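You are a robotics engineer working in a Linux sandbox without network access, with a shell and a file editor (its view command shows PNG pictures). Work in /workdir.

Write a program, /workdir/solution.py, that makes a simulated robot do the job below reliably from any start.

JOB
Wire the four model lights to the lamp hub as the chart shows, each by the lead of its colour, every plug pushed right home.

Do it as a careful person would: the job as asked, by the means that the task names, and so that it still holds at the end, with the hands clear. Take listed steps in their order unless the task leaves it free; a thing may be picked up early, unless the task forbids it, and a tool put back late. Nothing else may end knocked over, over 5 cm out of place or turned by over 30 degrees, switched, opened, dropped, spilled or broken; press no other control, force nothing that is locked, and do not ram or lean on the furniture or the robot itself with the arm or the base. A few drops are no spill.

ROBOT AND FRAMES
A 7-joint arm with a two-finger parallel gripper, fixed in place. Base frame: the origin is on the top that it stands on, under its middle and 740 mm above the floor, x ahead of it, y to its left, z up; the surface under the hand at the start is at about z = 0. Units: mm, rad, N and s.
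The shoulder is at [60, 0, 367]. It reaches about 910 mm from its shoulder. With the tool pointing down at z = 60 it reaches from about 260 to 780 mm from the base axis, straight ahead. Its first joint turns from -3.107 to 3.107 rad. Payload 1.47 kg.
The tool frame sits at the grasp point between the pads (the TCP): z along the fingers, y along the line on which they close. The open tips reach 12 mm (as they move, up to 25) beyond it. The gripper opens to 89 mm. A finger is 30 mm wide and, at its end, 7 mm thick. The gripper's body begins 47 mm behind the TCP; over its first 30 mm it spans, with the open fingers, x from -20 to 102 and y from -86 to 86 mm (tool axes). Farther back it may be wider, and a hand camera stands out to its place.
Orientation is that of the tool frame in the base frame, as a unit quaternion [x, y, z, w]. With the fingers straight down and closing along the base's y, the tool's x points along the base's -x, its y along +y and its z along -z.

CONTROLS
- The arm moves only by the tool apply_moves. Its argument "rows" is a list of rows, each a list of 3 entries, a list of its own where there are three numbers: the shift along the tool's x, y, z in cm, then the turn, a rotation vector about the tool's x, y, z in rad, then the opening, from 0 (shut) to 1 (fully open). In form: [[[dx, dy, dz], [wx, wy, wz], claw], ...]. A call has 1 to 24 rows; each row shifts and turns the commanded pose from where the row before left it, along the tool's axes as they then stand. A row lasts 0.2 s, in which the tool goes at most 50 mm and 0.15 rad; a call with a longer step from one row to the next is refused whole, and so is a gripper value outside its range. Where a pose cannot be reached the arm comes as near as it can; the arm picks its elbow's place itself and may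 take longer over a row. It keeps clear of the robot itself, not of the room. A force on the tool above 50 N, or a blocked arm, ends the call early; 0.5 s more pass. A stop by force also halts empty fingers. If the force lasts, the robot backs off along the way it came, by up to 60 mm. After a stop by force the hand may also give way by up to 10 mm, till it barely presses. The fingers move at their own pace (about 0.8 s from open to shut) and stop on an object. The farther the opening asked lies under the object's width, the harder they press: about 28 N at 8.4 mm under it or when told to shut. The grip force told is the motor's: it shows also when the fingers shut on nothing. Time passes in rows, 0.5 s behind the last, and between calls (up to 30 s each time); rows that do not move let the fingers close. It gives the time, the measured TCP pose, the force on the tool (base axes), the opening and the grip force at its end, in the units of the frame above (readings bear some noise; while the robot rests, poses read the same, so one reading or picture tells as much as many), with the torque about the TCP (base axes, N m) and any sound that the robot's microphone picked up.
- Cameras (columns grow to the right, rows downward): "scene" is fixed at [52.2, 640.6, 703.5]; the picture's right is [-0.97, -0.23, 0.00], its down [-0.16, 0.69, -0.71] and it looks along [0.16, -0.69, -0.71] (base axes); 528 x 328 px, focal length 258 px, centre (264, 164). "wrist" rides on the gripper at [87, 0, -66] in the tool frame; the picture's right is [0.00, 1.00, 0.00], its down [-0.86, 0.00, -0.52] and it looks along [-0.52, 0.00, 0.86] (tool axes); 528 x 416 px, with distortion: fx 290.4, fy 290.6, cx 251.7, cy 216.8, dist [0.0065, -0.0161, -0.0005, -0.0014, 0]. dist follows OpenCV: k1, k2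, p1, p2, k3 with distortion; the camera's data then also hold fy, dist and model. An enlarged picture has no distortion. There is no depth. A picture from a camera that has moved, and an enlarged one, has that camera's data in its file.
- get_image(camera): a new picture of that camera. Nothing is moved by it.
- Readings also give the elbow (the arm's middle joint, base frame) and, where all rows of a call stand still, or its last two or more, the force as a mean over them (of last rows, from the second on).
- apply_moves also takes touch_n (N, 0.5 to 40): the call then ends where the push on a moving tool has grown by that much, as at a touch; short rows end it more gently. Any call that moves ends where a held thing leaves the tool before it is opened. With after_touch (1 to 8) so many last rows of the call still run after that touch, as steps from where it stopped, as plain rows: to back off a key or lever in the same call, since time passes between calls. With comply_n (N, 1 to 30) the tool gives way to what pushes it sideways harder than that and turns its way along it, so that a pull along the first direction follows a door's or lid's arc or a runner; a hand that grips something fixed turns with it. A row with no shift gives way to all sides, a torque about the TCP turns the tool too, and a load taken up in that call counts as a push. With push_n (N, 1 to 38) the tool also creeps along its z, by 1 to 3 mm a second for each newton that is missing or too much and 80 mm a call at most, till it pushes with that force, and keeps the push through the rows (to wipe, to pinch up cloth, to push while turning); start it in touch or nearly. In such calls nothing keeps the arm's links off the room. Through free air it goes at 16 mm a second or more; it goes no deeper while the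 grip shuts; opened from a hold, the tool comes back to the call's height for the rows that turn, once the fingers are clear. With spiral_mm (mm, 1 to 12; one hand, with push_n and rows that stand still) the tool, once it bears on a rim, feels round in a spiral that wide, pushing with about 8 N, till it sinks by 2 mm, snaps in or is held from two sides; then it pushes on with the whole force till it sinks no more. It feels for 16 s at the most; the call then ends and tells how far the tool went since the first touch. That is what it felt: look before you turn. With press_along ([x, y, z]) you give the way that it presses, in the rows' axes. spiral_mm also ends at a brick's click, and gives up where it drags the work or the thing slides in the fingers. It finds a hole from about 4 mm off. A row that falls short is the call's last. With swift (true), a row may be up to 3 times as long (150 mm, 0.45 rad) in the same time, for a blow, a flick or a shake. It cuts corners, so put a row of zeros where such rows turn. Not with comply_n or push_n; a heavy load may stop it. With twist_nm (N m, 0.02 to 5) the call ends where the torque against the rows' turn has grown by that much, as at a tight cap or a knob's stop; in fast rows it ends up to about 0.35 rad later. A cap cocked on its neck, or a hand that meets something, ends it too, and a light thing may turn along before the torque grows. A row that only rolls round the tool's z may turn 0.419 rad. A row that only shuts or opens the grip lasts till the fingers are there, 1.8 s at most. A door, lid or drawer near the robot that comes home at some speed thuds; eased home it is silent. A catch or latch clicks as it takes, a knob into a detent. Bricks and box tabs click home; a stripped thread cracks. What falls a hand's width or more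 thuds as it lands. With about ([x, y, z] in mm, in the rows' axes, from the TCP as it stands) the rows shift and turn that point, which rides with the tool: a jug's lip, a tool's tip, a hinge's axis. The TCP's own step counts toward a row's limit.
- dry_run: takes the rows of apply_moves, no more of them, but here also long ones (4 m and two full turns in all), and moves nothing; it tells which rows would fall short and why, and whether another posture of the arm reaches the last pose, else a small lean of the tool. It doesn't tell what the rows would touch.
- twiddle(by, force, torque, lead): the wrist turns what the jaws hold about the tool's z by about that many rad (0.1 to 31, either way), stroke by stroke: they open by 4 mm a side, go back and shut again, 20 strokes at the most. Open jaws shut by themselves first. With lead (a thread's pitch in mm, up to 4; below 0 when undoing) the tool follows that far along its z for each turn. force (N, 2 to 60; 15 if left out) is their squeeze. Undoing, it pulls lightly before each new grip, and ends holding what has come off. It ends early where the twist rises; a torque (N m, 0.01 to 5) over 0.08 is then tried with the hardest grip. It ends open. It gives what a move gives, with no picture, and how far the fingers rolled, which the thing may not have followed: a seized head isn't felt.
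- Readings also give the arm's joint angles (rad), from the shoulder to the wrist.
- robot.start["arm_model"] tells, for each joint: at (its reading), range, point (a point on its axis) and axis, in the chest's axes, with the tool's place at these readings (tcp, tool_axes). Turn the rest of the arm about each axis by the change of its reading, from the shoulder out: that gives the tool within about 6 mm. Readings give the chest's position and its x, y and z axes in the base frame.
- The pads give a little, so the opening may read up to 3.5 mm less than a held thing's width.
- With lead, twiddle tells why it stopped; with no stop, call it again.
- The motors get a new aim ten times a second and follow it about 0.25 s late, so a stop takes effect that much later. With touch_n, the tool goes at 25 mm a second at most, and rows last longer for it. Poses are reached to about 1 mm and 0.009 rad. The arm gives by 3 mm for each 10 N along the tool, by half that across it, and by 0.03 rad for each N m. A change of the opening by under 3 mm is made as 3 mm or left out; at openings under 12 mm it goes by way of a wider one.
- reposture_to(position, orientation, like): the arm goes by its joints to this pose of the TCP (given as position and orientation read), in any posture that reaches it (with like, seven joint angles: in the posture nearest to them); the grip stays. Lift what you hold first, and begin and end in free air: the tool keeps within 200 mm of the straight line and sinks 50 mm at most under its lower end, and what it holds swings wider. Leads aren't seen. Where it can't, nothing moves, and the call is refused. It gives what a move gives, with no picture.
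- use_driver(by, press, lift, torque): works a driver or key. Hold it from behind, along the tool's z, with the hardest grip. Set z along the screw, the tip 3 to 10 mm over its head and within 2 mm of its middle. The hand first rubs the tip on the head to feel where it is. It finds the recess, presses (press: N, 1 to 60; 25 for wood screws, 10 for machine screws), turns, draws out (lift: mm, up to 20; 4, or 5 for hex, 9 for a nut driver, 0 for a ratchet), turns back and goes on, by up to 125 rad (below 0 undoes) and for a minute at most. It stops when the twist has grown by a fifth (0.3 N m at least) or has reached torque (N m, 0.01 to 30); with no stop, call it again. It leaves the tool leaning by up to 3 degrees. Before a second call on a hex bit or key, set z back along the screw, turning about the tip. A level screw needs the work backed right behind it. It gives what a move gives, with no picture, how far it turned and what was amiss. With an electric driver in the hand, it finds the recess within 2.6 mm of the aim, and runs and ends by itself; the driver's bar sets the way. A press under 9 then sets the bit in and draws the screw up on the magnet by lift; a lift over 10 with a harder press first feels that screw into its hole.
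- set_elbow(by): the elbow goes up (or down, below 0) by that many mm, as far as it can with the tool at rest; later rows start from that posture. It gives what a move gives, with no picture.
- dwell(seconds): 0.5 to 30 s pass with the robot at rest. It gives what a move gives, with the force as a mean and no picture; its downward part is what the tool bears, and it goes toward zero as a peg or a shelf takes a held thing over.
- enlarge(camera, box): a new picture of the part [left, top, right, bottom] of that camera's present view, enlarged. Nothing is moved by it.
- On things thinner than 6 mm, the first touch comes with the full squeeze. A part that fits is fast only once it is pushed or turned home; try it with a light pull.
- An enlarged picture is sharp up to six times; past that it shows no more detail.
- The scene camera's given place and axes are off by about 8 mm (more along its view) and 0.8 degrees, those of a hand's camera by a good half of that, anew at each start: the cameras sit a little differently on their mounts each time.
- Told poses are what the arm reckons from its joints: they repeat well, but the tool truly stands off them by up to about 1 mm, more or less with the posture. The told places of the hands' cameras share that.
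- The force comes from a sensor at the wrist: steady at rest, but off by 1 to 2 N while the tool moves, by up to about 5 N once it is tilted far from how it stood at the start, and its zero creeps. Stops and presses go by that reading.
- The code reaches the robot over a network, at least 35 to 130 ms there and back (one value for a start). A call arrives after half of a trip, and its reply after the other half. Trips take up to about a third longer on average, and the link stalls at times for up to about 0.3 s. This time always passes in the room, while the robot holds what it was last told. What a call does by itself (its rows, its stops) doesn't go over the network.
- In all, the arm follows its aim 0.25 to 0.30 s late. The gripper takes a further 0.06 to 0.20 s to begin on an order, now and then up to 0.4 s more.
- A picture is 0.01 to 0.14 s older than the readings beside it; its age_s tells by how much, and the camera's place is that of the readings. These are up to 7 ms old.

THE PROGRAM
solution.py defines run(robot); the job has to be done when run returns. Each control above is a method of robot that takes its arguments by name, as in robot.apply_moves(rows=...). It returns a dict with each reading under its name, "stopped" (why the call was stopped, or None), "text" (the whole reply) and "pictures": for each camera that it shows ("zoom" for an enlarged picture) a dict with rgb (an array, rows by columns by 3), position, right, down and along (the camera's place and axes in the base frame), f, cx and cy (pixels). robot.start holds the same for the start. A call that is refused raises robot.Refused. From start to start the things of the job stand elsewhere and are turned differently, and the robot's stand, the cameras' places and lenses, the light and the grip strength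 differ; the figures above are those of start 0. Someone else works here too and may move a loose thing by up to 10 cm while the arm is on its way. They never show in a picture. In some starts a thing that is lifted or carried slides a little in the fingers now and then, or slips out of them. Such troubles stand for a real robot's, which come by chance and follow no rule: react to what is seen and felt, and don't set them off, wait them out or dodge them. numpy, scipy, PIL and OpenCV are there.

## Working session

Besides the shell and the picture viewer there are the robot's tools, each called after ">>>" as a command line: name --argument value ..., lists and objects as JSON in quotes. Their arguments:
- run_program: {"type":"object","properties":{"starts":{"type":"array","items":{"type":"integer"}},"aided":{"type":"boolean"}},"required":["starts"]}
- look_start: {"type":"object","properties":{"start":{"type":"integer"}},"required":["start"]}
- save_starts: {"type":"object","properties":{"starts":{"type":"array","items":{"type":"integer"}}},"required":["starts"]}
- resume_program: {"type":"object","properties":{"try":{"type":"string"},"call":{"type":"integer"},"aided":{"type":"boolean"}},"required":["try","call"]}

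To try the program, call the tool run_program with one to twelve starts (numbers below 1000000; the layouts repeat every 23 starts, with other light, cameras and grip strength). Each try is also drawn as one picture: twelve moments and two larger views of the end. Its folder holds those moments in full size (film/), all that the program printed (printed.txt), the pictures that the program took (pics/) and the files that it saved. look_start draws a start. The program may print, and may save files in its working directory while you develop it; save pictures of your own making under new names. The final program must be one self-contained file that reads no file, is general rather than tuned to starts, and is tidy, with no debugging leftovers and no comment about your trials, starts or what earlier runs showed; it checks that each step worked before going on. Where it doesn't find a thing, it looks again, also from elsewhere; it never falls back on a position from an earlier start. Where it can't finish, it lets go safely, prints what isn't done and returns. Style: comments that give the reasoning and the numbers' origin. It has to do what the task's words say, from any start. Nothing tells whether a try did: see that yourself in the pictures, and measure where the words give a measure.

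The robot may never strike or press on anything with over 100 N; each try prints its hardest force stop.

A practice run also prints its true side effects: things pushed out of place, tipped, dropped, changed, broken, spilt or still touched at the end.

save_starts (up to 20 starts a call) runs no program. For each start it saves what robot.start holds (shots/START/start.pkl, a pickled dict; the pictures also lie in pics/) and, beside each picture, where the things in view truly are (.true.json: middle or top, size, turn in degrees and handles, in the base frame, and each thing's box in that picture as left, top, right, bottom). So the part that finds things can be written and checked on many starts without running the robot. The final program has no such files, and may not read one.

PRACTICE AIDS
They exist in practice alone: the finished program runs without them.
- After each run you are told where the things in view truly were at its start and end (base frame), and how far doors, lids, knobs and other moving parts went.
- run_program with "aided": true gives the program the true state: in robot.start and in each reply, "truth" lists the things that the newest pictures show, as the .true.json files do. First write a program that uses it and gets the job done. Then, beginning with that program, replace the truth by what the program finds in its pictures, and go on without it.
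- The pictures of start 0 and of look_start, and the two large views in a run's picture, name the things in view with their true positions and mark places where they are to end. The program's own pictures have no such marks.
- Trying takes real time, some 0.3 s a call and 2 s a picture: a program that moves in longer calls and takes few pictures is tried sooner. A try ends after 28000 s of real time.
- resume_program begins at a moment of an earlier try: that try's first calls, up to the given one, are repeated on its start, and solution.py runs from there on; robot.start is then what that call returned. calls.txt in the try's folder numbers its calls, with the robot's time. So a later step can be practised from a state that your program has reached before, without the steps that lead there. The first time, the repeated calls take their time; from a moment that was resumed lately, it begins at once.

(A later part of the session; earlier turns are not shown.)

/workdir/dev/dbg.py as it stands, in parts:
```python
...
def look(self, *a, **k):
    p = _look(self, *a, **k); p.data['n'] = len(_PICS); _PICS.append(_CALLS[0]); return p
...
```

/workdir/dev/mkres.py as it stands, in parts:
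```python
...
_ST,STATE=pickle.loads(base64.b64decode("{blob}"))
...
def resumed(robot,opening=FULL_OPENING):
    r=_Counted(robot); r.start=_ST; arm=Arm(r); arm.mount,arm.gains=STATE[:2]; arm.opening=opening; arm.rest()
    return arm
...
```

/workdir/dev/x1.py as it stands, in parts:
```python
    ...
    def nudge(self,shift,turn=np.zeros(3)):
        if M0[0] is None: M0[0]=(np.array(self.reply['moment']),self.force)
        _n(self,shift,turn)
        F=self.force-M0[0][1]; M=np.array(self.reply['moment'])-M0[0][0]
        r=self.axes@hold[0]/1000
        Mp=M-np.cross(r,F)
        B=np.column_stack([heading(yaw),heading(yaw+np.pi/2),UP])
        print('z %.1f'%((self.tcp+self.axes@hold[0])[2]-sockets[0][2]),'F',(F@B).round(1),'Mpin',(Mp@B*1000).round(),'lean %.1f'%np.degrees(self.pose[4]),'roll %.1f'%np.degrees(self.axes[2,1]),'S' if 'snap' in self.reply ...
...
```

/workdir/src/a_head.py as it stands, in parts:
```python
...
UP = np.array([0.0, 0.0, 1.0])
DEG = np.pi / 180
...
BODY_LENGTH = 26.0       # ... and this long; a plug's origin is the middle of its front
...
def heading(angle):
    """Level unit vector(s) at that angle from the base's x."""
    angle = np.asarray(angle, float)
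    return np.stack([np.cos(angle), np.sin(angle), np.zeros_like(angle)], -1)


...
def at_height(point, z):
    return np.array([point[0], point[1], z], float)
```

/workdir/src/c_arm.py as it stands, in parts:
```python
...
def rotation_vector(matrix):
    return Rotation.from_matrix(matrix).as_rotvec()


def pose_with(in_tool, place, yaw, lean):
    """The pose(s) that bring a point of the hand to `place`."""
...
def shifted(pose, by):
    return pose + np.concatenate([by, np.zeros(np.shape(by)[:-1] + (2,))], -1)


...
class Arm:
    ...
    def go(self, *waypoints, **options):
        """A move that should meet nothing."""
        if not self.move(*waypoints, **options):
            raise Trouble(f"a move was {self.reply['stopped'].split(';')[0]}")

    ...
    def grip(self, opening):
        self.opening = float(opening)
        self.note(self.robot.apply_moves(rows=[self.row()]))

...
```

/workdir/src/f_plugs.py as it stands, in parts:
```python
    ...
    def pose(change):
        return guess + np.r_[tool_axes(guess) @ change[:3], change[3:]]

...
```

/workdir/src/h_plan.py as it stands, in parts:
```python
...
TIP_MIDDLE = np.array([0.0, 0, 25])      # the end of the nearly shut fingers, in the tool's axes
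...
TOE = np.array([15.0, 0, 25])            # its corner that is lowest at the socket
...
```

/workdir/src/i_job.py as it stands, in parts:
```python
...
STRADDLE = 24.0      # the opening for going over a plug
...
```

```bash
cd /workdir && cat src/d_sockets.py src/e_chart.py src/f_plugs.py
```

```text
# --------------------------------------------------------------------------
# The sockets, and the camera's mounting
# --------------------------------------------------------------------------

def socket_score(flat, step, on_hub):
    """How much each place of a flattened picture looks like the middle of a socket:
    a pale ring on the black hub, or a dark disc on a light's wood."""
    span = np.arange(-round(13 / step), round(13 / step) + 1) * step
    radius = np.hypot(*np.meshgrid(span, span))
    pattern = (radius < SOCKET_RADIUS) & (radius > 3.2) if on_hub else radius > SOCKET_RADIUS
    pattern = cv2.GaussianBlur(pattern.astype(np.float32), (0, 0), 1 / step)
    red = flat[..., 0] - cv2.GaussianBlur(flat[..., 0], (0, 0), 10 / step)     # the glossy hub mirrors lamps
    red = cv2.copyMakeBorder(red, *[len(span) // 2] * 4, cv2.BORDER_REPLICATE)
    return cv2.matchTemplate(red, pattern, cv2.TM_CCOEFF_NORMED)


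def whole_view(picture, height, step):
    """A picture taken straight down, flattened on a level plane: grid and colours."""
    reach = (picture.eye[2] - height) * np.array(picture.rgb.shape[1::-1]) / 2 / picture.f
    middle = picture.on_plane(np.array(picture.rgb.shape[1::-1]) / 2, height * UP)
    right = heading(bearing(picture.axes[:, 0]))
    grid = plane_grid(middle, *reach, step, right, np.cross(right, UP))
    return grid, picture.flatten(grid, step)


def find_ports(picture):
    """Four rings in a row, one pitch apart; None if there are none."""
    step = 1.5
    grid, flat = whole_view(picture, SOCKET_Z, step)
    score = socket_score(flat, step, True) * (hue_saturation_value(flat)[1] < 0.4)
    near = cv2.dilate(score, np.ones((3, 3), np.uint8))
    best, ports = 0.7, None
    for ends in itertools.combinations(peaks(score, 0.6, 6), 2):
        if abs(np.linalg.norm(np.subtract(*ends)) * step - 3 * PORT_PITCH) < 8:
            cells = tuple(np.round(np.linspace(*ends, 4)).astype(int).T)
            if near[cells].min() > best:
                best, ports = near[cells].min(), grid[cells]
    return ports


def find_lights(picture, front):
    """Sockets that lie in wood and have a white label in front."""
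    step = 1.5
    grid, flat = whole_view(picture, SOCKET_Z, step)
    hue, saturation, value = hue_saturation_value(flat)
    wood = (hue > 20) & (hue < 50) & (saturation > 0.25)
    score = socket_score(flat, step, False) * (ring_mean(wood, 13 / step, 18 / step) > 0.6)
    sockets = []
    for cell in peaks(score, 0.85, 10):
        label = plane_grid(grid[cell] + LABEL_AHEAD * front, 28, 8, 2, np.cross(UP, front), front)
        _, paleness, brightness = hue_saturation_value(picture.sample(picture.project(label)))
        white = (paleness < 0.25) & (brightness > 0.7 * np.median(value[wood]))
        if (white.mean(0) > 0.3).mean() > 0.75:
            sockets.append(grid[cell])
    return sockets


def socket_pixel(picture, socket, on_hub, reach):
    """Where a picture shows a socket's middle, sought within `reach` mm; None if it is hidden."""
    if not picture.inside(picture.project(socket), 14 * picture.scale(socket)):
        return None
    step = 0.5
    grid = plane_grid(socket, reach + 13, reach + 13, step)
    score = socket_score(picture.flatten(grid, step), step, on_hub)
    score[np.linalg.norm(grid - socket, axis=-1) > reach] = 0
    if score.max() < 0.55:
        return None
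    middle = grid[np.unravel_index(score.argmax(), score.shape)]
    # Fit a circle to the rim; a cord or a shadow may spoil part of it.
    spokes, radii = heading(np.arange(72) * 5 * DEG), SOCKET_RADIUS + np.arange(-2.5, 2.5, 0.1)
    red = picture.sample(picture.project(middle + spokes[:, None] * radii[:, None]))[..., 0]
    slope = np.gradient(cv2.GaussianBlur(red, (0, 0), 2, sigmaY=0.01), axis=1) * (-1 if on_hub else 1)
    weight = np.clip(slope - 0.6 * slope.max(1, keepdims=True), 0, None) + 1e-9
    rim = weight @ radii / weight.sum(1)
    fit = least_squares(lambda x: rim - x[2] - spokes[:, :2] @ x[:2], [0, 0, SOCKET_RADIUS],
                        loss="cauchy", f_scale=0.2)
    if np.mean(np.abs(fit.fun) < 0.5) < 0.6:
        return None
    return picture.project(middle + [*fit.x[:2], 0])


def calibrate(pictures, sockets, mount):
    """Fit the camera's mounting and the sockets' places (hub first) to all the views."""
    for reach in (17, 17, 5):      # under half the pitch, so that no port is taken for its neighbour
        sightings = [(picture, n, socket_pixel(picture, socket, n < 4, reach))
                     for picture in pictures for n, socket in enumerate(sockets)]
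        sightings = [s for s in sightings if s[2] is not None]

        def unpack(x):
            for picture in pictures:
                picture.remount(x[:6])
            return np.column_stack([x[7:].reshape(-1, 2), np.full(len(sockets), x[6])])

        def misses(x):
            places = unpack(x)
            seen = [(picture.project(places[n]) - pixel) / picture.scale(places[n])
                    for picture, n, pixel in sightings]
            return np.concatenate([*seen, x[:3] / 50, x[3:6] * 10, (places - sockets).ravel() / 200])

        fit = least_squares(misses, np.r_[mount, sockets[0, 2], sockets[:, :2].ravel()],
                            loss="soft_l1", f_scale=0.4, x_scale="jac")
        mount, sockets = fit.x[:6], unpack(fit.x)
    counts = np.bincount([n for _, n, _ in sightings], minlength=len(sockets))
    if counts.min() < 1 or counts[:4].min() < 3 or np.median(np.abs(fit.fun[:2 * len(sightings)])) > 0.8:
        raise Trouble("the views of the sockets do not agree")
    return mount, sockets


# --------------------------------------------------------------------------
# The chart: each row has a port's number, a bar in the lead's colour and a
# light's name.  Rows and ports are both numbered in reading order.
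# --------------------------------------------------------------------------

def label_print(picture, socket, front):
    """The name on a light's label, cut to its letters."""
    flat = picture.flatten(plane_grid(socket + LABEL_AHEAD * front, 36.5, 8, 0.25, np.cross(UP, front), front), 0.25)
    _, saturation, value = hue_saturation_value(flat)
    ink = (value < 0.5 * np.percentile(value, 80)) & (saturation < 0.4)
    if ink.sum() < 200:
        raise Trouble("a label cannot be read")
    (top, left), (bottom, right) = np.percentile(np.argwhere(ink), [0.2, 99.8], axis=0).astype(int)
    return flat[max(top - 3, 0):bottom + 4, max(left - 3, 0):right + 4].mean(-1)


def likeness(word, field):
    """The best correlation of a word with a field of the chart, at any size that fits."""
    best = 0.0
    for width in np.geomspace(0.3, 1, 60) * field.shape[1]:
        for stretch in (0.8, 0.9, 1.0, 1.1, 1.25):
            height = round(width * stretch * word.shape[0] / word.shape[1])
            if 8 <= height <= field.shape[0]:
                small = cv2.resize(word, (round(width), height), interpolation=cv2.INTER_AREA)
                best = max(best, cv2.matchTemplate(field, small, cv2.TM_CCOEFF_NORMED).max())
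    return best


def read_chart(picture, hub, front, names):
    """For each port: the hue of its lead and the number of its light among `names`."""
    upward = np.cos(CHART_LEAN) * UP - np.sin(CHART_LEAN) * front
    middle = at_height(hub - CHART_BEHIND * front, 0) + 140 * upward
    flat = picture.flatten(plane_grid(middle, 400, 190, 1, np.cross(UP, front), -upward), 1)
    hue, saturation, value = hue_saturation_value(flat)
    coloured = (saturation > 0.25) & (value > 50)
    _, parts, boxes, _ = cv2.connectedComponentsWithStats(coloured.astype(np.uint8))
    long = [n for n, (_, _, w, h, _) in enumerate(boxes) if 100 < w < 240 and h < w / 4]
    bars = max(([m for m in long if abs(boxes[m, 0] - boxes[n, 0]) < 25] for n in long),
               key=len, default=[])      # the bars stand one under another
    if len(bars) != len(names):
        raise Trouble(f"the chart shows {len(bars)} bars for {len(names)} lights")
    hues, scores = [], []
    for n in sorted(bars, key=lambda n: boxes[n, 1]):
        hues.append(np.degrees(np.angle(np.exp(1j * DEG * hue[parts == n]).mean())))
        x, y, w, h, _ = boxes[n]
        field = flat[max(y + h // 2 - w // 5, 0):y + h // 2 + w // 6, x + w:x + w + round(1.15 * w)].mean(-1)
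        scores.append([likeness(name, field) for name in names])
    rows, lights = linear_sum_assignment(scores, maximize=True)
    if np.array(scores)[rows, lights].min() < 0.6:
        raise Trouble("the chart's names do not match the labels")
    return hues, lights


# --------------------------------------------------------------------------
# Plugs.  A plug's pose is given like the hand's, with z along the pin: its
# lean is 90 degrees when it lies and 0 when it stands in a socket.
# --------------------------------------------------------------------------

LYING = 90 * DEG


def along_plug(plug, distance):
    """The point on a plug's axis that far ahead of the body's front."""
    return plug[..., :3] + distance * tool_axes(plug)[..., 2]


def middle_of(plug):
    return along_plug(plug, -BODY_LENGTH / 2)


def plug_at(middle, yaw, lean):
    return pose_with([0, 0, -BODY_LENGTH / 2], middle, yaw, lean)


def plug_parts():
    """Points whose convex hulls are the rounded body and the boot, in the plug's axes."""
    ways = np.array([unit(w) for w in itertools.product((-2, -1, 0, 1, 2), repeat=3) if any(w)])
    inner = np.array([PLUG_HALF, PLUG_HALF, BODY_LENGTH / 2]) - EDGE_RADIUS
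    body = [signs * inner + EDGE_RADIUS * way - [0, 0, BODY_LENGTH / 2]
            for signs in np.array(list(itertools.product((-1, 1), repeat=3)))
            for way in ways if (way * signs >= 0).all()]
    circle = heading(np.arange(16) * np.pi / 8)
    boot = [radius * circle - (BODY_LENGTH + back) * UP for radius, back in zip(BOOT_RADII, (0, BOOT_LENGTH))]
    return np.array(body), np.vstack(boot)


PLUG_PARTS = plug_parts()


def lead_layer(rgb, lead_hue):
    """How strongly each pixel has a lead's colour: about 0.5 on a plug, 0 on anything grey.
    Wood, half saturated, is only 13 degrees of hue from yellow; a plug's shaded faces
    drift as far, but they are deeply saturated."""
    hue, saturation, value = hue_saturation_value(rgb)
    off = np.abs((hue - lead_hue + 180) % 360 - 180)
    allowed = np.interp(saturation, [0.6, 0.8], [12, 24])
    return (np.clip((allowed - off) / 6, 0, 1) * saturation * value / (value + 60)).astype(np.float32)


def plug_patterns(yaw, step):
    """Weights that ask for colour on a lying plug's boot and on one flank of its body (a cord cannot
    cover both), and for none on a narrow margin; what lies farther off does not count."""
    offsets = plane_grid(np.zeros(3), 28, 28, step)
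    behind, left = -offsets @ heading(yaw) - BODY_LENGTH / 2, offsets @ heading(yaw + np.pi / 2)
    beyond = np.abs(left) - np.where(behind < 0, PLUG_HALF, np.interp(behind, [0, BOOT_LENGTH], BOOT_RADII))
    alongside = (behind > -BODY_LENGTH) & (behind < BOOT_LENGTH)
    boot, margin = alongside & (behind >= 0) & (beyond < -0.5), alongside & (np.abs(beyond - 3) < 2)
    front = (beyond < 0) & (np.abs(behind + BODY_LENGTH + 4) < 3)
    flanks = [alongside & (behind < 0) & (beyond < 0) & (side * left > 2.5) for side in (1, -1)]
    return [sum(weight * part / part.sum() for weight, part in ((0.8, flank), (0.2, boot), (-0.7, margin), (-0.3, front))
                ).astype(np.float32) for flank in flanks]


def spot_plugs(picture, lead_hue, hues, middle, reach):
    """Rough poses of the lying plugs of one colour within `reach` of a place, the clearest first."""
    step, half = 1.25, 30
    grid = plane_grid(at_height(middle, middle[2] + 3), reach, reach, step)
    own, *others = (np.clip(picture.flatten(grid, step, lead_layer(picture.rgb, hue)) / 0.3, 0, 1)
                    for hue in sorted(hues, key=lambda hue: hue != lead_hue))
    layer = np.minimum(own + 0.45 * np.max(others, 0), 1)      # under another lead there may be either
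    layer, grid = np.pad(layer, half), np.pad(grid, ((half, half), (half, half), (0, 0)), "edge")
    patterns = {yaw: plug_patterns(yaw, step) for yaw in np.arange(0, 360, 10) * DEG}
    found = []
    for row, col in peaks(np.pad(cv2.GaussianBlur(own, (0, 0), 4 / step), half), 0.45, 6)[:40]:
        patch = layer[row - half:row + half + 1, col - half:col + half + 1]
        if patch.shape != (2 * half + 1, 2 * half + 1):
            continue
        scores = {yaw: np.minimum(*(cv2.matchTemplate(patch, p, cv2.TM_CCORR) for p in pair))
                  for yaw, pair in patterns.items()}
        yaw = max(scores, key=lambda yaw: scores[yaw].max())
        cell = np.add((row, col), np.unravel_index(scores[yaw].argmax(), scores[yaw].shape)) - len(scores[yaw]) // 2
        found.append((scores[yaw].max(), plug_at(at_height(grid[tuple(cell)], middle[2]), yaw, LYING)))
    plugs = []
    for score, plug in sorted(found, key=lambda f: -f[0]):
        if score > 0.45 and all(np.linalg.norm(middle_of(plug) - middle_of(p)) > 11 for p in plugs):
            plugs.append(plug)
    return plugs


def outline(picture, plug):
    """Points of a plug (in its own axes) that lie on its outline in a picture, with the outline's normals."""
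    axes = tool_axes(plug)
    spacing = picture.scale(plug[:3])      # one point to a millimetre
    pixels = [picture.project(plug[:3] + part @ axes.T).astype(np.float32) for part in PLUG_PARTS]
    hulls = [cv2.convexHull(p, returnPoints=False).ravel() for p in pixels]
    points, normals = [], []
    for n, (part, hull) in enumerate(zip(PLUG_PARTS, hulls)):
        corners = pixels[n][hull]
        sides = np.roll(corners, -1, 0) - corners
        lengths = np.linalg.norm(sides, axis=1)
        way = np.r_[0, np.cumsum(lengths)]
        for distance in np.arange(0, way[-1], spacing):
            k = np.searchsorted(way, distance, "right") - 1
            share = (distance - way[k]) / lengths[k]
            point = (1 - share) * part[hull[k]] + share * part[hull[(k + 1) % len(hull)]]
            place = tuple(map(float, corners[k] + share * sides[k]))
            free = cv2.pointPolygonTest(pixels[1 - n][hulls[1 - n]], place, True) < -spacing
            if free and point[2] > 1 - BODY_LENGTH - BOOT_LENGTH:
                points.append(point)
                normals.append(sides[k, ::-1] * [1, -1] / lengths[k])
    return np.array(points), np.array(normals)


def fit_plug(picture, lead_hue, guess, spread, reaches=(4, 2.5, 1.5, 1)):
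    """Fit a plug's outline to the edges of its colour.  `spread` tells how far the guess may be
    off, along its own axes and in yaw and lean.  Gives the pose and the share of the outline seen."""
    layer, spread, change = lead_layer(picture.rgb, lead_hue), np.array(spread, float), np.zeros(5)

    def pose(change):
        return guess + np.r_[tool_axes(guess) @ change[:3], change[3:]]

    def pixels(change):
        plug = pose(change)
        return picture.project(plug[:3] + points @ tool_axes(plug).T)

    def misses(change):
        return ((pixels(change) - edge) * normals).sum(1) * seen / scale

    scale = picture.scale(guess[:3])
    for reach in reaches:
        points, normals = outline(picture, pose(change))
        near, offsets = pixels(change), np.arange(-reach, reach + 0.01, 0.05) * scale
        profile = picture.sample(near[:, None] + normals[:, None] * offsets[:, None], layer)
        fall = -np.gradient(cv2.GaussianBlur(profile, (0, 0), 3, sigmaY=0.01), axis=1)
        weight = np.clip(fall - 0.6 * fall.max(1, keepdims=True), 0, None) ** 2 + 1e-12
        seen = (np.ptp(profile, axis=1) > 0.1) & (fall.max(1) > 0.002) & picture.inside(near, reach * scale)
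        edge = near + normals * (weight @ offsets / weight.sum(1))[:, None]
        # The misses of neighbouring points are not independent: the guess weighs as for 0.5 mm noise.
        change = least_squares(lambda c: np.r_[soft(misses(c), reach / 5), 0.5 * c / spread], change,
                               x_scale=[1, 1, 1, 0.05, 0.05]).x
    return pose(change), np.mean(seen & (np.abs(misses(change)) < 0.6))


def soft(misses, scale):
    """Misses shrunk so that far ones, from a crossing cord or a finger, hardly count."""
    return np.sign(misses) * scale * np.sqrt(np.log1p((misses / scale) ** 2))
```

```bash
cd /workdir && cat src/g_bench.py src/h_plan.py dev/dbg.py; cat dev/lg.sh; ls runs | tail -12
```

```text
# --------------------------------------------------------------------------
# Room for the hand
# --------------------------------------------------------------------------

# Balls (x, y, z, radius) that cover the nearly shut hand, in the tool's axes.
HAND = np.array([(x, side * y, z, r) for x, y, z, r in (
    (11, 16, 21, 4.5), (-11, 16, 21, 4.5), (9, 18.5, 2, 6.5), (-9, 18.5, 2, 6.5),      # fingers
    (0, 26, -24, 15), (0, 48, -42, 18),                                    # knuckles
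    (0, 24, -72, 30), (0, 16, -112, 37), (-38, 0, -98, 20),                # body
    (90, 0, -80, 19), (60, 0, -102, 14),                                   # camera
    (0, 0, -160, 47), (0, 0, -205, 47), (0, 0, -250, 48),                  # wrist
) for side in ((1, -1) if y else (1,))], float)
FINGERS = 8
FOREARM_RADIUS = 55.0


class Bench:
    """The fixed things: sockets (the hub's first), and boxes round all that the hand must miss."""

    def __init__(self, sockets, front):
        self.sockets, self.front = sockets, front
        self.hub = sockets[:4].mean(0)
        self.right = np.cross(UP, front)
        self.table = self.hub[2] - SOCKET_Z
        self.boxes = []      # middle, half sizes, axes
        for middle, half in (((17, 42, 84), (128, 173, 16)), ((60, 0, 260), (65, 65, 160))):
            self.boxes.append((np.array(middle), half, np.eye(3)))      # the robot's plate and column
        self.add(self.hub, 85, -29, 45, SOCKET_Z)
        for socket in sockets[4:]:
            self.add(socket, 40, -83, 43, SOCKET_Z)
            self.add(socket, 24, -80, -40, 170)                         # the model on its base
        slope = np.cos(CHART_LEAN) * UP - np.sin(CHART_LEAN) * front
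        face = np.cross(self.right, slope)
        self.boxes.append((self.spot(0, -CHART_BEHIND) + 140 * slope - 100 * face, (300, 145, 100),
                           np.column_stack([self.right, slope, face])))

    def add(self, place, half_width, back, ahead, height):
        middle = at_height(place + (back + ahead) / 2 * self.front, self.table + height / 2)
        self.boxes.append((middle, (half_width, (ahead - back) / 2, height / 2),
                           np.column_stack([self.right, self.front, UP])))

    def spot(self, across, ahead, height=0.0):
        level = self.hub + np.multiply.outer(across, self.right) + np.multiply.outer(ahead, self.front)
        return level + (height - SOCKET_Z) * UP

    def across(self, point):
        return (point[..., :3] - self.hub) @ self.right

    def ahead(self, point):
        return (point[..., :3] - self.hub) @ self.front

    def clearance(self, centres, radii):
        """The least gap between any of these balls and any box, for each set of balls."""
        gap = np.full(centres.shape[:-1], np.inf)
        for middle, half, axes in self.boxes:
            beyond = np.maximum(np.abs((centres - middle) @ axes) - half, 0)
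            gap = np.minimum(gap, np.einsum("...i,...i", beyond, beyond))
        return (np.sqrt(gap) - radii).min(-1)

    def hand_clearance(self, poses):
        centres = poses[:, None, :3] + HAND[:, :3] @ tool_axes(poses).transpose(0, 2, 1)
        return self.clearance(centres[:, FINGERS:], HAND[FINGERS:, 3]).clip(
            None, 3 * self.clearance(centres[:, :FINGERS], HAND[:FINGERS, 3]))      # these are meant to come close


def shortfall(value, wanted):
    return np.maximum(1 - value / wanted, 0) ** 2


def rehearse(chain, bench, q, start, waypoints):
    """Follow a batch of paths as the controller would.  Gives the last postures and a risk:
    0 with room to spare everywhere, 1 at a touch or a joint's end, more beyond."""
    risk = np.zeros(len(q))
    for pose in in_steps(start, waypoints, 30, 0.18):
        before, length = q, 0.02 + np.linalg.norm((pose - start) / [LEVER, LEVER, LEVER, 1, 1], axis=-1)
        for _ in range(3):
            change, miss = chain.toward(q, pose)
            q = q + change
        _, _, points, axes = chain.forward(q)
        forearm = points[:, 5, None] - axes[:, 4, None] * np.array([0, 100, 200])[:, None]
        gap = np.minimum(bench.hand_clearance(np.broadcast_to(pose, (len(q), 5))),
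                         bench.clearance(forearm, FOREARM_RADIUS))
        gap = np.minimum(gap, forearm[..., 2].min(1) - FOREARM_RADIUS - bench.table)
        whirl = np.abs(q - before).max(1) / length      # large near a singular posture
        risk = np.max([risk, shortfall(gap, 14), shortfall(chain.margin(q), 0.25), miss / 4,
                       (np.maximum(whirl - 2.5, 0) / 4) ** 2], 0)
        start = pose
    return q, risk


# --------------------------------------------------------------------------
# Routes.  The ways take one pose or a batch of them.
# --------------------------------------------------------------------------

# The socket that a plug is meant for, where its lead's other end is, and whether that end is plugged in.
Errand = collections.namedtuple("Errand", "socket other tied")

# The hand's leans over a lying plug, with their costs.  More lean puts more of the pads on the
# plug; at 67 degrees the hand's body meets the table, and under 45 the camera meets it at the socket.
LEANS = {60 * DEG: 0.0, 52 * DEG: 0.8, 45 * DEG: 2.0}
TIP_MIDDLE = np.array([0.0, 0, 25])      # the end of the nearly shut fingers, in the tool's axes
HEEL = np.array([-15.0, 0, 25])          # its corner that is lowest over a lying plug
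TOE = np.array([15.0, 0, 25])            # its corner that is lowest at the socket
TOE_CLEAR = 4.0                          # above the socket, when the plug is home
CARRY = 95.0                             # of a plug's front above the sockets: clear of seated plugs
ARC = 280.0                              # from its tether, a plug lifts all of a 440 mm cord, with slack to spare
UNSAFE = 100.0                           # the cost of a route that touches something or is out of reach


def from_above(plug, flip=0.0, back=BODY_LENGTH / 2):
    """The upright hand across a plug, that far behind its front; `flip` is 0 or a half turn.
    The tips end 2 mm below the plug's axis, which keeps them above any cord that lies beside it."""
    return pose_with(TIP_MIDDLE - [0, 0, 2], along_plug(plug, -back), plug[..., 3] + flip, 0)


def beside(bench, plug, flip=0.0):
    """The upright hand over a plug and off to its open side, from where its height and tilt show."""
    left = heading(plug[3] + np.pi / 2)
    return shifted(from_above(plug, flip), 130 * UP + np.copysign(100, (bench.spot(0, 150) - plug[:3]) @ left) * left)


def leaning_over(plug, lean, clear=1.0):
    """The hand leaning back over a lying plug, with its heel that far above the table."""
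    back = TOE_CLEAR + (TOE - HEEL)[0] * np.cos(lean)
    return pose_with(HEEL, along_plug(plug, -back) + (clear - PLUG_HALF) * UP, plug[..., 3], lean)


def high_over(pose):
    return np.array([*pose[:2], HIGH, pose[3], 0])


def hold_of(hand, plug):
    """How a plug sits in the hand: its front in the tool's axes, and its lean less the hand's."""
    return tool_axes(hand).T @ (plug[:3] - hand[:3]), plug[4] - hand[4]


def well_held(hold):
    """Whether a plug so held lies between the pads and can go home before the fingers meet the socket."""
    point, lean = hold
    toe, heel = (np.array([TOE, HEEL]) - point) @ tool_axes([0, 0, 0, 0, -lean])[2]
    return toe > 1.5 and heel < BODY_LENGTH + 2 and 12 * DEG < lean < 52 * DEG


def way_to_move(bench, grasp, down):
    """From one place to another on the table; coming down forward lays the cord straight behind."""
    lift = (60 if bench.ahead(grasp) > 60 else 140) * UP      # the second clears the seated plugs' cords
    return [shifted(grasp, lift), shifted(down, lift - 30 * heading(down[..., 3])), shifted(down, 20 * UP)]


def way_to_socket(bench, hand, hold, errand, yaw):
    """From leaning over a plug to holding it upright in a socket.  A first end stays low, so that the
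    other is only dragged.  A second end goes in an arc, which lifts the cord off the seated plugs, and
    dips behind the hub: the slack then falls to the back, clear of the sockets and the loose leads."""
    def aloft(place):
        rise = ARC ** 2 - np.sum((place - other)[:2] ** 2) if tied else 0
        return at_height(place, socket[2] + np.sqrt(max(rise, CARRY ** 2)))

    (point, lean), (socket, other, tied) = hold, errand
    start = hand[:3] + tool_axes(hand) @ point
    over = socket + CARRY * UP
    if tied:      # the hand keeps between the inner lights' models while it is behind the row
        behind = bench.spot(np.clip(bench.across(socket + other - bench.hub) / 2, -60, 60), -60, 140)
        before = bench.spot(np.clip(bench.across(socket), -110, 110), 20, over[2] + 10)
        middle = [(aloft(behind), 0), (behind, 0), (before, -lean)]
    else:
        middle = [(aloft((start + socket) / 2 + 30 * bench.front), 0), (over + 60 * bench.front, -lean)]
    return [shifted(hand, 40 * UP), pose_with(point, aloft(start), hand[3], 10 * DEG),
            *(pose_with(point, place, yaw, tilt) for place, tilt in (*middle, (over, -lean), (socket, -lean)))]


def risk_cost(risk):
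    return 3 * risk + 5 * risk ** 2 + UNSAFE * (risk > 1)


def turns(starts, ends):
    """All ways of turning from each start to each end, short of 250 degrees: which start, which end, how far."""
    short = wrapped(ends - np.reshape(starts, (-1, 1)))
    turn = np.stack([short, short - 2 * np.pi * np.sign(short)], -1)
    rows, cols, _ = np.nonzero(np.abs(turn) < 250 * DEG)
    return rows, cols, turn[np.abs(turn) < 250 * DEG]


def plan_insertion(chain, bench, q, hand, hold, errand):
    """The ways on to a socket from some postures at one pose, the best first: cost, which posture, last yaw."""
    point, lean = hold
    yaws = bearing(bench.front) + np.arange(-90, 91, 10) * DEG
    room = bench.hand_clearance(pose_with(point, errand.socket, yaws, -lean))
    rows, _, turn = turns(np.full(len(q), hand[3]), yaws[room > min(6, room.max() - 4)])
    yaw = hand[3] + turn
    _, risk = rehearse(chain, bench, q[rows], hand, way_to_socket(bench, hand, hold, errand, yaw))
    # Turning twists the lead, which may throw its loose end about.  Leaning to the front keeps
    # the fingers out of the way of the neighbouring ports' cords.
    cost = risk_cost(risk) + 0.3 * turn ** 2 + 0.6 * wrapped(yaw - bearing(bench.front)) ** 2
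    if not errand.tied:      # a cord that trails under the hand would come between the plug and the socket
        cost += 3 * shortfall(np.abs(wrapped(yaw - bearing(errand.other - errand.socket))), 55 * DEG)
    order = np.argsort(cost)
    return cost[order], rows[order], yaw[order]


def plan_taking(chain, bench, plug, errand):
    """The best way to take a lying plug for a socket: cost, the posture high over it, and the lean."""
    best, top = (UNSAFE, None, None), high_over(beside(bench, plug))
    postures = chain.postures(top)
    for lean, extra in LEANS.items():
        if len(postures) and extra < best[0]:
            grasp = leaning_over(plug, lean)
            q, risk = rehearse(chain, bench, postures, top, [beside(bench, plug), shifted(grasp, 40 * UP), grasp])
            if risk.min() <= 1:
                cost, rows, _ = plan_insertion(chain, bench, q, grasp, hold_of(grasp, plug), errand)
                cost += extra + (risk_cost(risk) + 0.3 * np.abs(postures[:, 2]))[rows]
                if cost.min() < best[0]:
                    best = (cost.min(), postures[rows[cost.argmin()]], lean)
    return best


def open_places(bench, litter, plug, errand):
    """Poses in front of the row in which a plug could be set down, with their costs: a few for each yaw.
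    `litter` holds the points of the table where something lies."""
    across, ahead, yaw = (a.ravel() for a in np.meshgrid(
        np.arange(-260, 261, 20), np.arange(85, 206, 15), bearing(bench.front) + np.arange(18) * 20 * DEG))
    places = np.column_stack([bench.spot(across, ahead, PLUG_HALF), yaw, np.full(len(yaw), LYING)])
    tree = cKDTree(litter[:, :2])
    gap = np.min([tree.query(along_plug(places, d)[:, :2])[0] for d in (5, -15, -35)], 0)
    cost = 6 * shortfall(gap, 36) + np.linalg.norm(places[:, :3] - plug[:3], axis=1) / 300
    cost += 4 * shortfall(bench.hand_clearance(leaning_over(places, 52 * DEG)), 25)
    if errand.tied:      # the cord springs back unless it runs straight on into the plug, about 190 mm out
        away = places[:, :3] - errand.other
        cost += 2 * wrapped(bearing(away) - yaw) ** 2 + ((np.linalg.norm(away, axis=1) - 190) / 40) ** 2
    else:      # the lead's loop, 200 mm behind the plug, should stay on the table
        cost += np.maximum(bench.ahead(along_plug(places, -200)) - TABLE_AHEAD, 0) / 20
    chosen = []
    for value in np.unique(yaw):
        left = np.flatnonzero(yaw == value)
        for _ in range(4):
            chosen.append(left[cost[left].argmin()])
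            left = left[np.linalg.norm(places[left, :2] - places[chosen[-1], :2], axis=1) > 55]
    return places[chosen], cost[chosen]


def plan_moving(chain, bench, plug, back, litter, errand):
    """For a plug that lies badly: the posture high over it, the hand's flip, and a better pose for it."""
    places, costs = open_places(bench, litter, plug, errand)
    moves = []
    for flip in (0, np.pi):
        grasp, view = from_above(plug, flip, back), beside(bench, plug, flip)
        postures = chain.postures(high_over(view))
        if len(postures):
            low, risk = rehearse(chain, bench, postures, high_over(view), [view, shifted(grasp, 70 * UP), grasp])
            rows, cols, turn = turns(np.full(len(postures), plug[3]), places[:, 3])
            goals = np.column_stack([places[cols, :3], plug[3] + turn, places[cols, 4]])
            _, more = rehearse(chain, bench, low[rows], grasp, way_to_move(bench, grasp, from_above(goals, flip, back)))
            cost = (costs[cols] + 0.25 * turn ** 2 + risk_cost(np.maximum(risk[rows], more))
                    + 0.3 * np.abs(postures[rows, 2]))
            moves += zip(cost, cols, postures[rows], [flip] * len(rows), goals)
    best, tried = (UNSAFE, None), set()
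    for cost, place, posture, flip, goal in sorted(moves, key=lambda move: move[0]):
        if place not in tried and cost < best[0] - 1:
            tried.add(place)
            # Even a pose from which the plug cannot be taken yet is worth having, out in the open.
            cost += min(plan_taking(chain, bench, goal, errand)[0], 15)
            if cost < best[0]:
                best = (cost, (posture, flip, goal))
    if best[1] is None:
        raise Trouble("no safe way to move a plug was found")
    log("moving", round(best[0], 2), len(tried), best[1][1], best[1][2][:2].round(), np.degrees([plug[3], best[1][2][3]]).round())
    return best[1]




import pickle
_LOG = open("log.txt", "w")
_CALLS = [0]
def log(*a):
    print(f"[{_CALLS[0]}]", *a, file=_LOG, flush=True)
    if a[0] in ("TROUBLE",): print(" ".join(map(str,a))[:90])
def extra(reply):
    return [l for l in reply['text'].split('\n') if not l.startswith(('time','position','orient','ft_f','moment','gripper_w','grasp_f','joint','elbow','chest'))]
def save(arm, bench, hues, lights):
    pickle.dump((arm.mount, arm.gains, bench.sockets, bench.front, hues, lights), open('cal.pkl', 'wb'))
    log("cal", arm.mount[:3].round(1), bench.hub.round(1), np.round(hues), lights)
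np.set_printoptions(precision=2, suppress=True, linewidth=200)
class _Counted:
    def __init__(s, r): s._r = r
    def __getattr__(s, k):
        v = getattr(s._r, k)
        if k in ('start', 'Refused') or not callable(v): return v
        def f(**kw):
            _CALLS[0] += 1
            return v(**kw)
        return f
_run = run
def run(robot):
    _run(_Counted(robot))
_PICS = []
_look = Arm.look
def look(self, *a, **k):
    p = _look(self, *a, **k); p.data['n'] = len(_PICS); _PICS.append(_CALLS[0]); return p
Arm.look = look
_fit = fit_plug
_FITS = open('fits.pkl', 'wb')
def fit_plug(picture, hue, guess, spread, *a, **k):
    r = _fit(picture, hue, guess, spread, *a, **k)
    import sys
    pickle.dump(dict(call=_CALLS[0], pics=[picture.data['n']], hue=hue, guess=guess, spread=spread, result=r, who=sys._getframe(1).f_code.co_name), _FITS); _FITS.flush()
    return r
def checkpoint(w, lead, number):
    log("==", lead, number)
    pickle.dump((w.arm.mount, w.arm.gains, w.bench.sockets, w.bench.front, w.hues, w.lights, set(w.standing), w.hand.aim_error, w.arm.opening), open(f'state_{_CALLS[0]}.pkl', 'wb'))
_run0 = run
def run(robot):
    pickle.dump({k: v for k, v in robot.start.items() if k != 'pictures'}, open('start.pkl', 'wb'))
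    _run0(robot)
# lg.sh run [pattern-to-drop]
for d in runs/$1*; do echo "#### $d"; grep -v "check\|${2:-zzzz}" $d/log.txt | sed -E 's/\.0\b//g; s/([0-9])\. /\1 /g; s/([0-9])\.\]/\1]/g; s/  */ /g; s/\[ /[/g' | awk '{ if ($2=="press") { printf "%s press n=%d", $1, NF-2; for(i=(NF>6?NF-3:3);i<=NF;i++) printf " %s",$i; print "" } else print }' | cut -c1-130 | head -${3:-120}; done
018_start3
019_start0
020_start2
020_start3
021_start2
021_start3
021_start4
022_start26
022_start27
022_start28
023_start28
024_start28
```

```bash
cd /workdir && cat runs/024_start28/log.txt | cut -c1-900; cat runs/023_start28/log.txt | cut -c1-900; grep -h "press" runs/022_*/log.txt | cut -c1-260; nproc
```

```text
[5] seated [-0.1 -0.1  3.5] 1.0 False
[24] press 4.2:0/0 3.1:3/0 3.0:6/1 3.0:10/1 2.7:13/1 2.6:14/1 2.1:19/1 1.8:22/1 1.3:23/1 0.7:27/1 0.5:31/2 0.5:34/1 0.4:36/1 0.5:38/1 0.4:45/3 -4.6:28/6S -1.9:3/3
[28] seated [-0.3 -0.4  1.2] 0.83 True
[7] sight [ 1.3  0.4 -0.8] 3 [ 0.   0.4 -0.2] 0.79
[7] covers [[0.0, 0.12, 0.07], [0.0, 0.0, 0.0], [0.0, 0.0, 0.0], [0.0, 0.0, 0.0]]
[21] press 9.0:-0/0 8.4:2/1 7.6:5/1 6.9:8/2 5.8:10/1 5.2:14/1 5.0:15/1 4.5:19/2 4.0:23/2 3.7:24/1 1.2:21/2S 0.3:24/2
[274] press 9.2:0/0 8.0:3/1 7.0:5/1 6.2:9/3 5.3:10/1 4.6:13/2 4.3:15/0 3.3:19/2 -0.2:13/2S -0.6:17/1
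[368] press 10.0:0/1 9.4:3/1 8.6:5/2 8.0:8/1 7.5:9/1 7.1:12/1 5.6:15/2 5.4:17/1 5.2:19/1 2.4:17/1S 1.3:19/1
[444] press 10.0:1/1 8.8:3/2 8.0:4/1 7.4:5/2 7.2:6/1 6.5:8/3 6.1:7/1 5.7:10/2 4.6:12/4 4.4:12/1 2.1:11/2S 0.8:12/1 0.8:12/3 0.8:12/1 0.8:15/1
[516] press 9.2:1/0 8.1:2/0 6.8:3/1 5.5:5/2 4.6:7/1 3.7:10/1 3.4:13/2 1.2:13/1 -0.1:15/1S -0.5:16/1
[559] press 9.1:-0/0 8.0:4/2 7.9:7/1 7.8:14/1
[566] press 10.3:0/0 8.6:2/0 8.5:8/1 8.5:15/1
[579] press 10.4:0/0 8.3:0/0 7.4:4/1 5.3:6/1 4.3:8/1 3.4:13/2 2.8:17/2 2.3:21/2 -1.0:19/1S -1.3:25/3
[650] press 9.8:1/1 9.6:5/1 9.5:7/2 9.4:10/2 9.4:13/2
[664] press 10.0:1/0 8.5:3/1 7.8:5/0 7.0:7/1 6.7:9/1 5.6:12/3 5.3:12/1 4.6:17/4 4.5:17/1 1.4:15/2S 1.0:20/2
[712] press 9.6:0/0 8.5:4/0 7.4:6/1 6.1:8/1 5.5:11/1 5.0:15/3 2.2:11/1S 1.4:14/1 1.3:19/2
[764] press 9.3:0/0 7.9:2/1 7.3:3/1 6.0:6/2 5.6:5/2 4.9:9/2 4.4:10/2 3.9:12/1 3.6:12/0 1.7:14/1 1.5:16/2 0.7:18/2S -0.2:19/1
[97] press 10.1:0/0 8.7:2/1 7.5:4/0 6.7:6/1 5.7:9/2 5.1:12/2 4.6:14/1 4.1:16/0 1.3:14/1S 0.5:17/0
[166] press 10.2:-0/1 8.3:1/3 6.4:4/2 5.0:6/1 3.3:6/1 1.4:7/1S 0.3:10/1 0.3:18/2
[237] press 8.8:0/1 7.4:3/1 6.6:4/1 5.5:8/1 4.6:10/1 4.0:12/1 2.2:14/0 -0.0:14/1S -0.5:16/1
[332] press 8.9:0/1 8.4:1/1 7.3:4/2 6.2:5/2 5.6:7/1 4.7:9/2 4.5:11/1 3.9:13/1 1.1:10/2S 0.2:13/1 0.1:16/2
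[403] press 9.8:1/2 8.8:3/3 7.7:4/2 6.7:6/1 5.3:9/2 5.0:12/1 2.6:9/1S 1.1:14/3 0.9:17/1
[517] press 9.3:-0/0 7.5:2/1 6.0:3/0 4.7:7/0 3.6:9/0 1.4:8/1 -0.3:10/1S -0.4:17/1
[590] press 9.5:1/2 8.3:3/2 7.2:6/2 6.4:7/1 5.9:10/2 5.6:15/2 5.4:16/1 4.7:20/1 4.3:22/1 1.2:20/0S 0.8:26/2
[642] press 8.9:0/1 7.7:3/2 6.9:5/2 6.1:7/1 6.1:7/0 5.4:10/1 5.0:10/1 4.5:13/2 4.1:15/1 4.0:16/0 3.5:18/2 -0.1:16/1S -0.3:19/2
[138] press 9.4:-0/0 8.6:1/1 7.4:4/2 6.5:6/1 5.2:9/2 4.8:12/2 4.7:14/1 4.4:17/1 4.1:21/1 3.6:23/0 3.1:27/2
[157] press 3.9:0/0 3.7:4/1 3.5:8/1 3.4:10/0 3.1:13/1 3.0:16/2 2.1:18/1 1.9:22/1 1.8:26/1 1.5:30/2 1.5:30/0 1.5:35/2 0.7:40/3
[203] press 9.0:0/0 7.6:1/1 5.9:3/1 4.9:7/0 3.6:10/0 2.5:11/0 0.3:11/0S -0.9:13/1
[251] press 10.2:0/1 8.6:3/1 7.4:5/1 6.5:8/1 5.7:11/1 5.0:14/1 4.2:18/1 1.1:14/1S 0.2:17/1
[325] press 10.0:-0/0 8.8:3/2 8.1:4/1 7.3:6/0 6.9:9/2 6.2:11/1 6.0:14/1 5.7:15/2 5.3:17/1 5.0:19/1 4.7:21/1 1.1:17/2S 0.7:22/2
[396] press 9.3:2/2 8.2:4/3 7.2:6/0 6.2:8/1 5.3:12/2 5.0:14/1 2.2:13/0 0.6:12/1S 0.5:17/1
[444] press 9.4:-0/0 8.2:3/1 7.1:6/1 5.9:9/2 4.9:15/1 4.2:19/1 3.0:19/2 -0.3:19/3S -0.4:27/5
[515] press 9.6:1/2 8.2:3/2 7.4:4/0 6.3:6/1 5.6:8/0 4.6:12/1 1.2:10/1S 0.7:13/1 0.4:16/1
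[611] press 10.2:1/1 9.4:3/1 8.6:4/2 8.1:5/1 7.3:8/2 6.9:9/1 6.2:12/2 6.2:12/1 5.7:14/0 5.0:17/2 5.0:18/0 1.6:17/0S 1.4:17/1
2
```

```bash
cd /workdir && cat dev/x2.py dev/mkres.py; sed -n 125,170p runs/022_start28/calls.txt | cut -c1-160; head -5 runs/024_start28/calls.txt; ls runs/024_start28 runs/024_start28/pics | head -40
```

```text
def run(robot):
    arm=resumed(robot,STRADDLE)
    mount,gains,sockets,front,hues,lights=STATE[:6]
    bench=Bench(sockets,front); hand=Hand(arm,bench,hues)
    arm.go(shifted(arm.pose,45*arm.axes[:,2]),step=15)
    try: hand.see_home(hues[0],sockets[0]+[.6,1,-.1],False)
    finally: print(open('log.txt').read())
# usage: mkres.py run_dir script [state.pkl] -> solution.py that can be resumed
import sys,pickle,base64,glob,re,numpy as np
d,script=sys.argv[1:3]
n=int(re.search(r'start(\d+)',d).group(1))
sys.path.insert(0,'dev'); from util import loadpic
st=pickle.load(open('shots/0/start.pkl','rb'))
lens=loadpic(d+'/pics/000_wrist'); lens.pop('rgb')
import os
if os.path.exists(d+'/start.pkl'): st=pickle.load(open(d+'/start.pkl','rb'))
else: st=pickle.load(open(f'shots/{n}/start.pkl','rb'))
st={k:v for k,v in st.items() if k not in('pictures','text')}; st['pictures']={'wrist':lens}
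state=pickle.load(open(sys.argv[3] if len(sys.argv)>3 else d+'/cal.pkl','rb'))
blob=base64.b64encode(pickle.dumps((st,state))).decode()
code=''.join(open(f).read() for f in sorted(glob.glob('src/*.py')))+open('dev/dbg.py').read()
code+=f'''
import base64
_ST,STATE=pickle.loads(base64.b64decode("{blob}"))
_ST['pictures']['wrist']['rgb']=np.zeros((416,528,3),np.uint8)
def resumed(robot,opening=FULL_OPENING):
    r=_Counted(robot); r.start=_ST; arm=Arm(r); arm.mount,arm.gains=STATE[:2]; arm.opening=opening; arm.rest()
    return arm
'''+open(script).read()
open('solution.py','w').write(code)
125 216.5 s enlarge
126 218.1 s apply_moves
127 219.2 s apply_moves
128 220.3 s apply_moves
129 221.4 s apply_moves
130 222.7 s apply_moves
131 223.8 s apply_moves
132 224.9 s apply_moves
133 226.0 s apply_moves
134 227.1 s apply_moves
135 228.2 s apply_moves
136 229.3 s apply_moves
137 230.3 s apply_moves
138 231.4 s apply_moves
139 232.5 s apply_moves
140 233.6 s apply_moves
141 235.3 s apply_moves
142 235.5 s enlarge
143 237.9 s apply_moves
144 239.2 s apply_moves
145 240.3 s apply_moves
146 241.4 s apply_moves
147 242.5 s apply_moves
148 243.6 s apply_moves
149 244.7 s apply_moves
150 245.9 s apply_moves
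151 247.0 s apply_moves
152 248.1 s apply_moves
153 249.2 s apply_moves
154 250.3 s apply_moves
155 251.4 s apply_moves
156 252.5 s apply_moves
157 254.5 s apply_moves
158 256.1 s apply_moves
159 257.4 s apply_moves
160 257.6 s get_image
161 258.7 s apply_moves
162 260.2 s apply_moves
163 262.7 s apply_moves
164 264.4 s apply_moves
165 266.2 s reposture_to
166 267.3 s dwell
167 267.4 s get_image
168 267.8 s enlarge
169 269.9 s apply_moves
170 271.6 s reposture_to
1 1.1 s apply_moves
2 3.6 s reposture_to
3 4.8 s dwell
4 5.0 s get_image
5 7.6 s reposture_to
runs/024_start28:
calls.txt
film
film.png
fits.pkl
log.txt
pics
printed.txt
solution.py

runs/024_start28/pics:
173_zoom.json
173_zoom.png
179_zoom.json
179_zoom.png
204_zoom.json
204_zoom.png
```

```bash
cd /workdir && tail -40 runs/024_start28/calls.txt | head -20; cat runs/024_start28/printed.txt | head -20; wc -l runs/024_start28/calls.txt; sed -n 1,40p runs/022_start28/log.txt | cut -c1-150
```

```text
131 223.8 s apply_moves
132 224.9 s apply_moves
133 226.0 s apply_moves
134 227.1 s apply_moves
135 228.2 s apply_moves
136 229.3 s apply_moves
137 230.3 s apply_moves
138 231.4 s apply_moves
139 232.5 s apply_moves
140 233.6 s apply_moves
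141 235.3 s apply_moves
142 235.5 s enlarge
143 236.7 s dwell
144 238.4 s apply_moves
145 239.3 s apply_moves
146 240.8 s apply_moves
147 240.9 s enlarge
148 243.3 s apply_moves
149 244.4 s apply_moves
150 245.5 s apply_moves
[5] seated [-0.1 -0.1  3.5] 1.0 False
[24] press 4.2:0/0 3.1:3/0 3.0:6/1 3.0:10/1 2.7:13/1 2.6:14/1 2.1:19/1 1.8:22/1 1.3:23/1 0.7:27/1 0.5:31/2 0.5:34/1 0.4:36/1 0.5:38/1 0.4:45/3 -4.6:28/6S -1.9:3/3
[28] seated [-0.3 -0.4  1.2] 0.83 True

170 runs/024_start28/calls.txt
[32] cal [ 1.7 -0.5 -2.5] [ 459.7 -105.7   28.4] [  52. -138.  131.    3.] [6 4 7 5]
[32] == 0 0
[37] loose [532.   9.   6.] [178.  88.] 0.93 True [0.  0.3 0.3 0.8 0.8 1.8 2.2]
[38] loose [539. -39.   5.] [179.  91.] 0.95 True [120.  119.    0.3 120.5   0.8   1.8 120.6]
[38] plan [100.] None
[38] moving 2.04 20 3.141592653589793 [361. 100.] [179. 150.]
[45] found [537.1 -38.2   6. ] [178.  90.] 1.0
[60] loose [360. 101.   5.] [154.  90.] 1.0 True [0.  0.3 0.3 0.8 0.8 1.8 2.2]
[61] loose [527.   8.   4.] [223.  88.] 1.0 True [0.  0.3 0.3 1.2 0.8 1.8 2.7]
[61] plan [4.3 0.8] 60
[68] found [360.2 101.3   6. ] [154.  77.] 0.96
[68] TROUBLE 0 0 the plug is not seen to lie flat on the table
[72] == 0 0
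[77] loose [360. 101.   5.] [154.  90.] 1.0 True [0.  0.3 0.3 0.8 0.8 1.8 2.2]
[78] loose [527.   8.   4.] [223.  87.] 1.0 True [0.  0.3 0.3 1.2 0.8 1.8 2.7]
[78] plan [4.3] 52
[78] moving 1.75 17 3.141592653589793 [500.  69.] [223. 150.]
[85] found [525.5   7.4   5.2] [222.  94.] 1.0
[100] loose [502.  63.   5.] [168.  88.] 1.0 True [0.  0.3 0.3 0.8 0.8 1.9 2.2]
[101] loose [360. 101.   5.] [155.  90.] 1.0 True [0.  0.3 0.3 0.8 0.8 1.8 2.2]
[101] plan [2.2 1. ] 60
[108] found [359.9 101.5   6.4] [154.  82.] 0.94
[113] hold 0.2 13.1 [0.  0.3 0.5] [-0.3  0.3 39.6] 29.8 0.93
[114] insert 0.84 [154. 140.  96.]
[125] sight [ 0.6  1.  -0.1] 2 [-0.   0.5 -0.2] 0.87
[125] covers [[0.0, 0.09, 0.09], [0.0, 0.0, 0.0], [0.0, 0.0, 0.0], [0.0, 0.0, 0.0]]
[138] press 9.4:-0/0 8.6:1/1 7.4:4/2 6.5:6/1 5.2:9/2 4.8:12/2 4.7:14/1 4.4:17/1 4.1:21/1 3.6:23/0 3.1:27/2
[142] seated [-0.  -0.1  3.1] 1.0 False
[157] press 3.9:0/0 3.7:4/1 3.5:8/1 3.4:10/0 3.1:13/1 3.0:16/2 2.1:18/1 1.9:22/1 1.8:26/1 1.5:30/2 1.5:30/0 1.5:35/2 0.7:40/3
[159] TROUBLE 0 0 a move was stopped in row 2: the held thing left the tool
[163] == 0 6
[168] loose [501.  77.   6.] [130.  90.] 1.0 True [0.  0.3 0.3 0.8 0.8 1.8 2.2]
[168] plan [2.8] 45
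[175] found [500.9  79.2   5.7] [130.  88.] 0.92
[180] hold 0.1 13.1 [-0.   0.6 -0.1] [ 6.6  0.6 38.5] 45.3 1.0
[181] insert 1.23 [130.  50.  -0.]
[193] sight [-0.1 -1.   0.1] 2 [-0.  -0.4 -0.4] 0.76
[203] press 9.0:0/0 7.6:1/1 5.9:3/1 4.9:7/0 3.6:10/0 2.5:11/0 0.3:11/0S -0.9:13/1
[207] seated [-0.1  0.  -0.4] 1.0 True
[210] == 3 3
```

```bash
cd /workdir && cat > dev/x3.py <<'EOF'
VARIANT=__V__
def push(arm,socket,most,step=1.0,twisting=True):
    rest, start, straight = arm.force, arm.tcp, arm.axes
    m0=np.array(arm.reply['moment'])
    force=np.zeros(3); twist=0
    for _ in range(60):
        turn = (np.copysign(4 * DEG, -twist) - twist) * (force[2] > 16 and twisting) * UP
        shift = (0.6 * at_height(force, 0) * (force[2] > 1.5) + np.cross(turn, arm.tcp - socket) - min(step, 0.6 * (most+2 - force[2])) * UP)
        tilt = 0.7 * rotation_vector(straight @ arm.axes.T)
        arm.nudge(shift, tilt + turn); twist+=turn[2]
        straight = Rotation.from_rotvec(turn).as_matrix() @ straight
        force=arm.force-rest; m=(np.array(arm.reply['moment'])-m0)*1000
        # moment about the point on the socket axis at its mouth
        ms=m+np.cross(arm.tcp-socket,force)
        print("dz %.1f F"%(arm.tcp-start)[2], np.round([force@heading(arm.yaw),force@heading(arm.yaw+np.pi/2),force[2]],1), "M",np.round([ms@heading(arm.yaw),ms@heading(arm.yaw+np.pi/2),ms[2]]), "w %.1f g %.0f"%(arm.width,arm.reply['grasp_force']), "SNAP"*("snap" in arm.reply['text']), arm.reply['stopped'] or '')
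        if "snap" in arm.reply['text'] or force[2]>most or arm.reply['stopped'] or (arm.tcp-start)[2]<-12: break
def run(robot):
    arm=resumed(robot,STRADDLE)
    mount,gains,sockets,front,hues,lights=STATE[:6]
    socket=sockets[0]+[.6,1,-.1]
    yaw,lean=arm.pose[3:]
    plug=socket+3.2*UP
    print(np.degrees([yaw,lean]))
    if VARIANT==1:
        arm.go(shifted(arm.pose,45*arm.axes[:,2]+1*UP),step=15); arm.grip(0)
        push(arm,socket,36,1.5)
    if VARIANT==2:
        ledge = pose_with(TOE, plug+(BODY_LENGTH + 3)*UP, yaw, lean)
        arm.go(shifted(ledge, 20 * UP), ledge, step=10); arm.grip(9)
        push(arm,socket,40,1.5,False)
    if VARIANT==3:
        ledge = pose_with(TIP_MIDDLE, plug+(BODY_LENGTH + 3)*UP, yaw, 0)
        arm.go(shifted(ledge, 20 * UP-20*heading(yaw+np.pi)), ledge, step=10); arm.grip(9)
        arm.look(socket+20*UP,40)
        push(arm,socket,40,1.5,False)
    if VARIANT==4:
        ledge = pose_with(TIP_MIDDLE, plug+(BODY_LENGTH + 3)*UP, yaw, 0)
        arm.go(shifted(ledge, 20 * UP-20*heading(yaw+np.pi)), ledge, step=10); arm.grip(0)
        arm.look(socket+20*UP,40)
        push(arm,socket,40,1.5,False)
    arm.look(socket+20*UP,40)
EOF
mkv(){ sed "s/__V__/$1/" dev/x3.py > /tmp/x.py; python3 dev/mkres.py runs/022_start28 /tmp/x.py; }; mkv 2
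```

```text
(no output)
```

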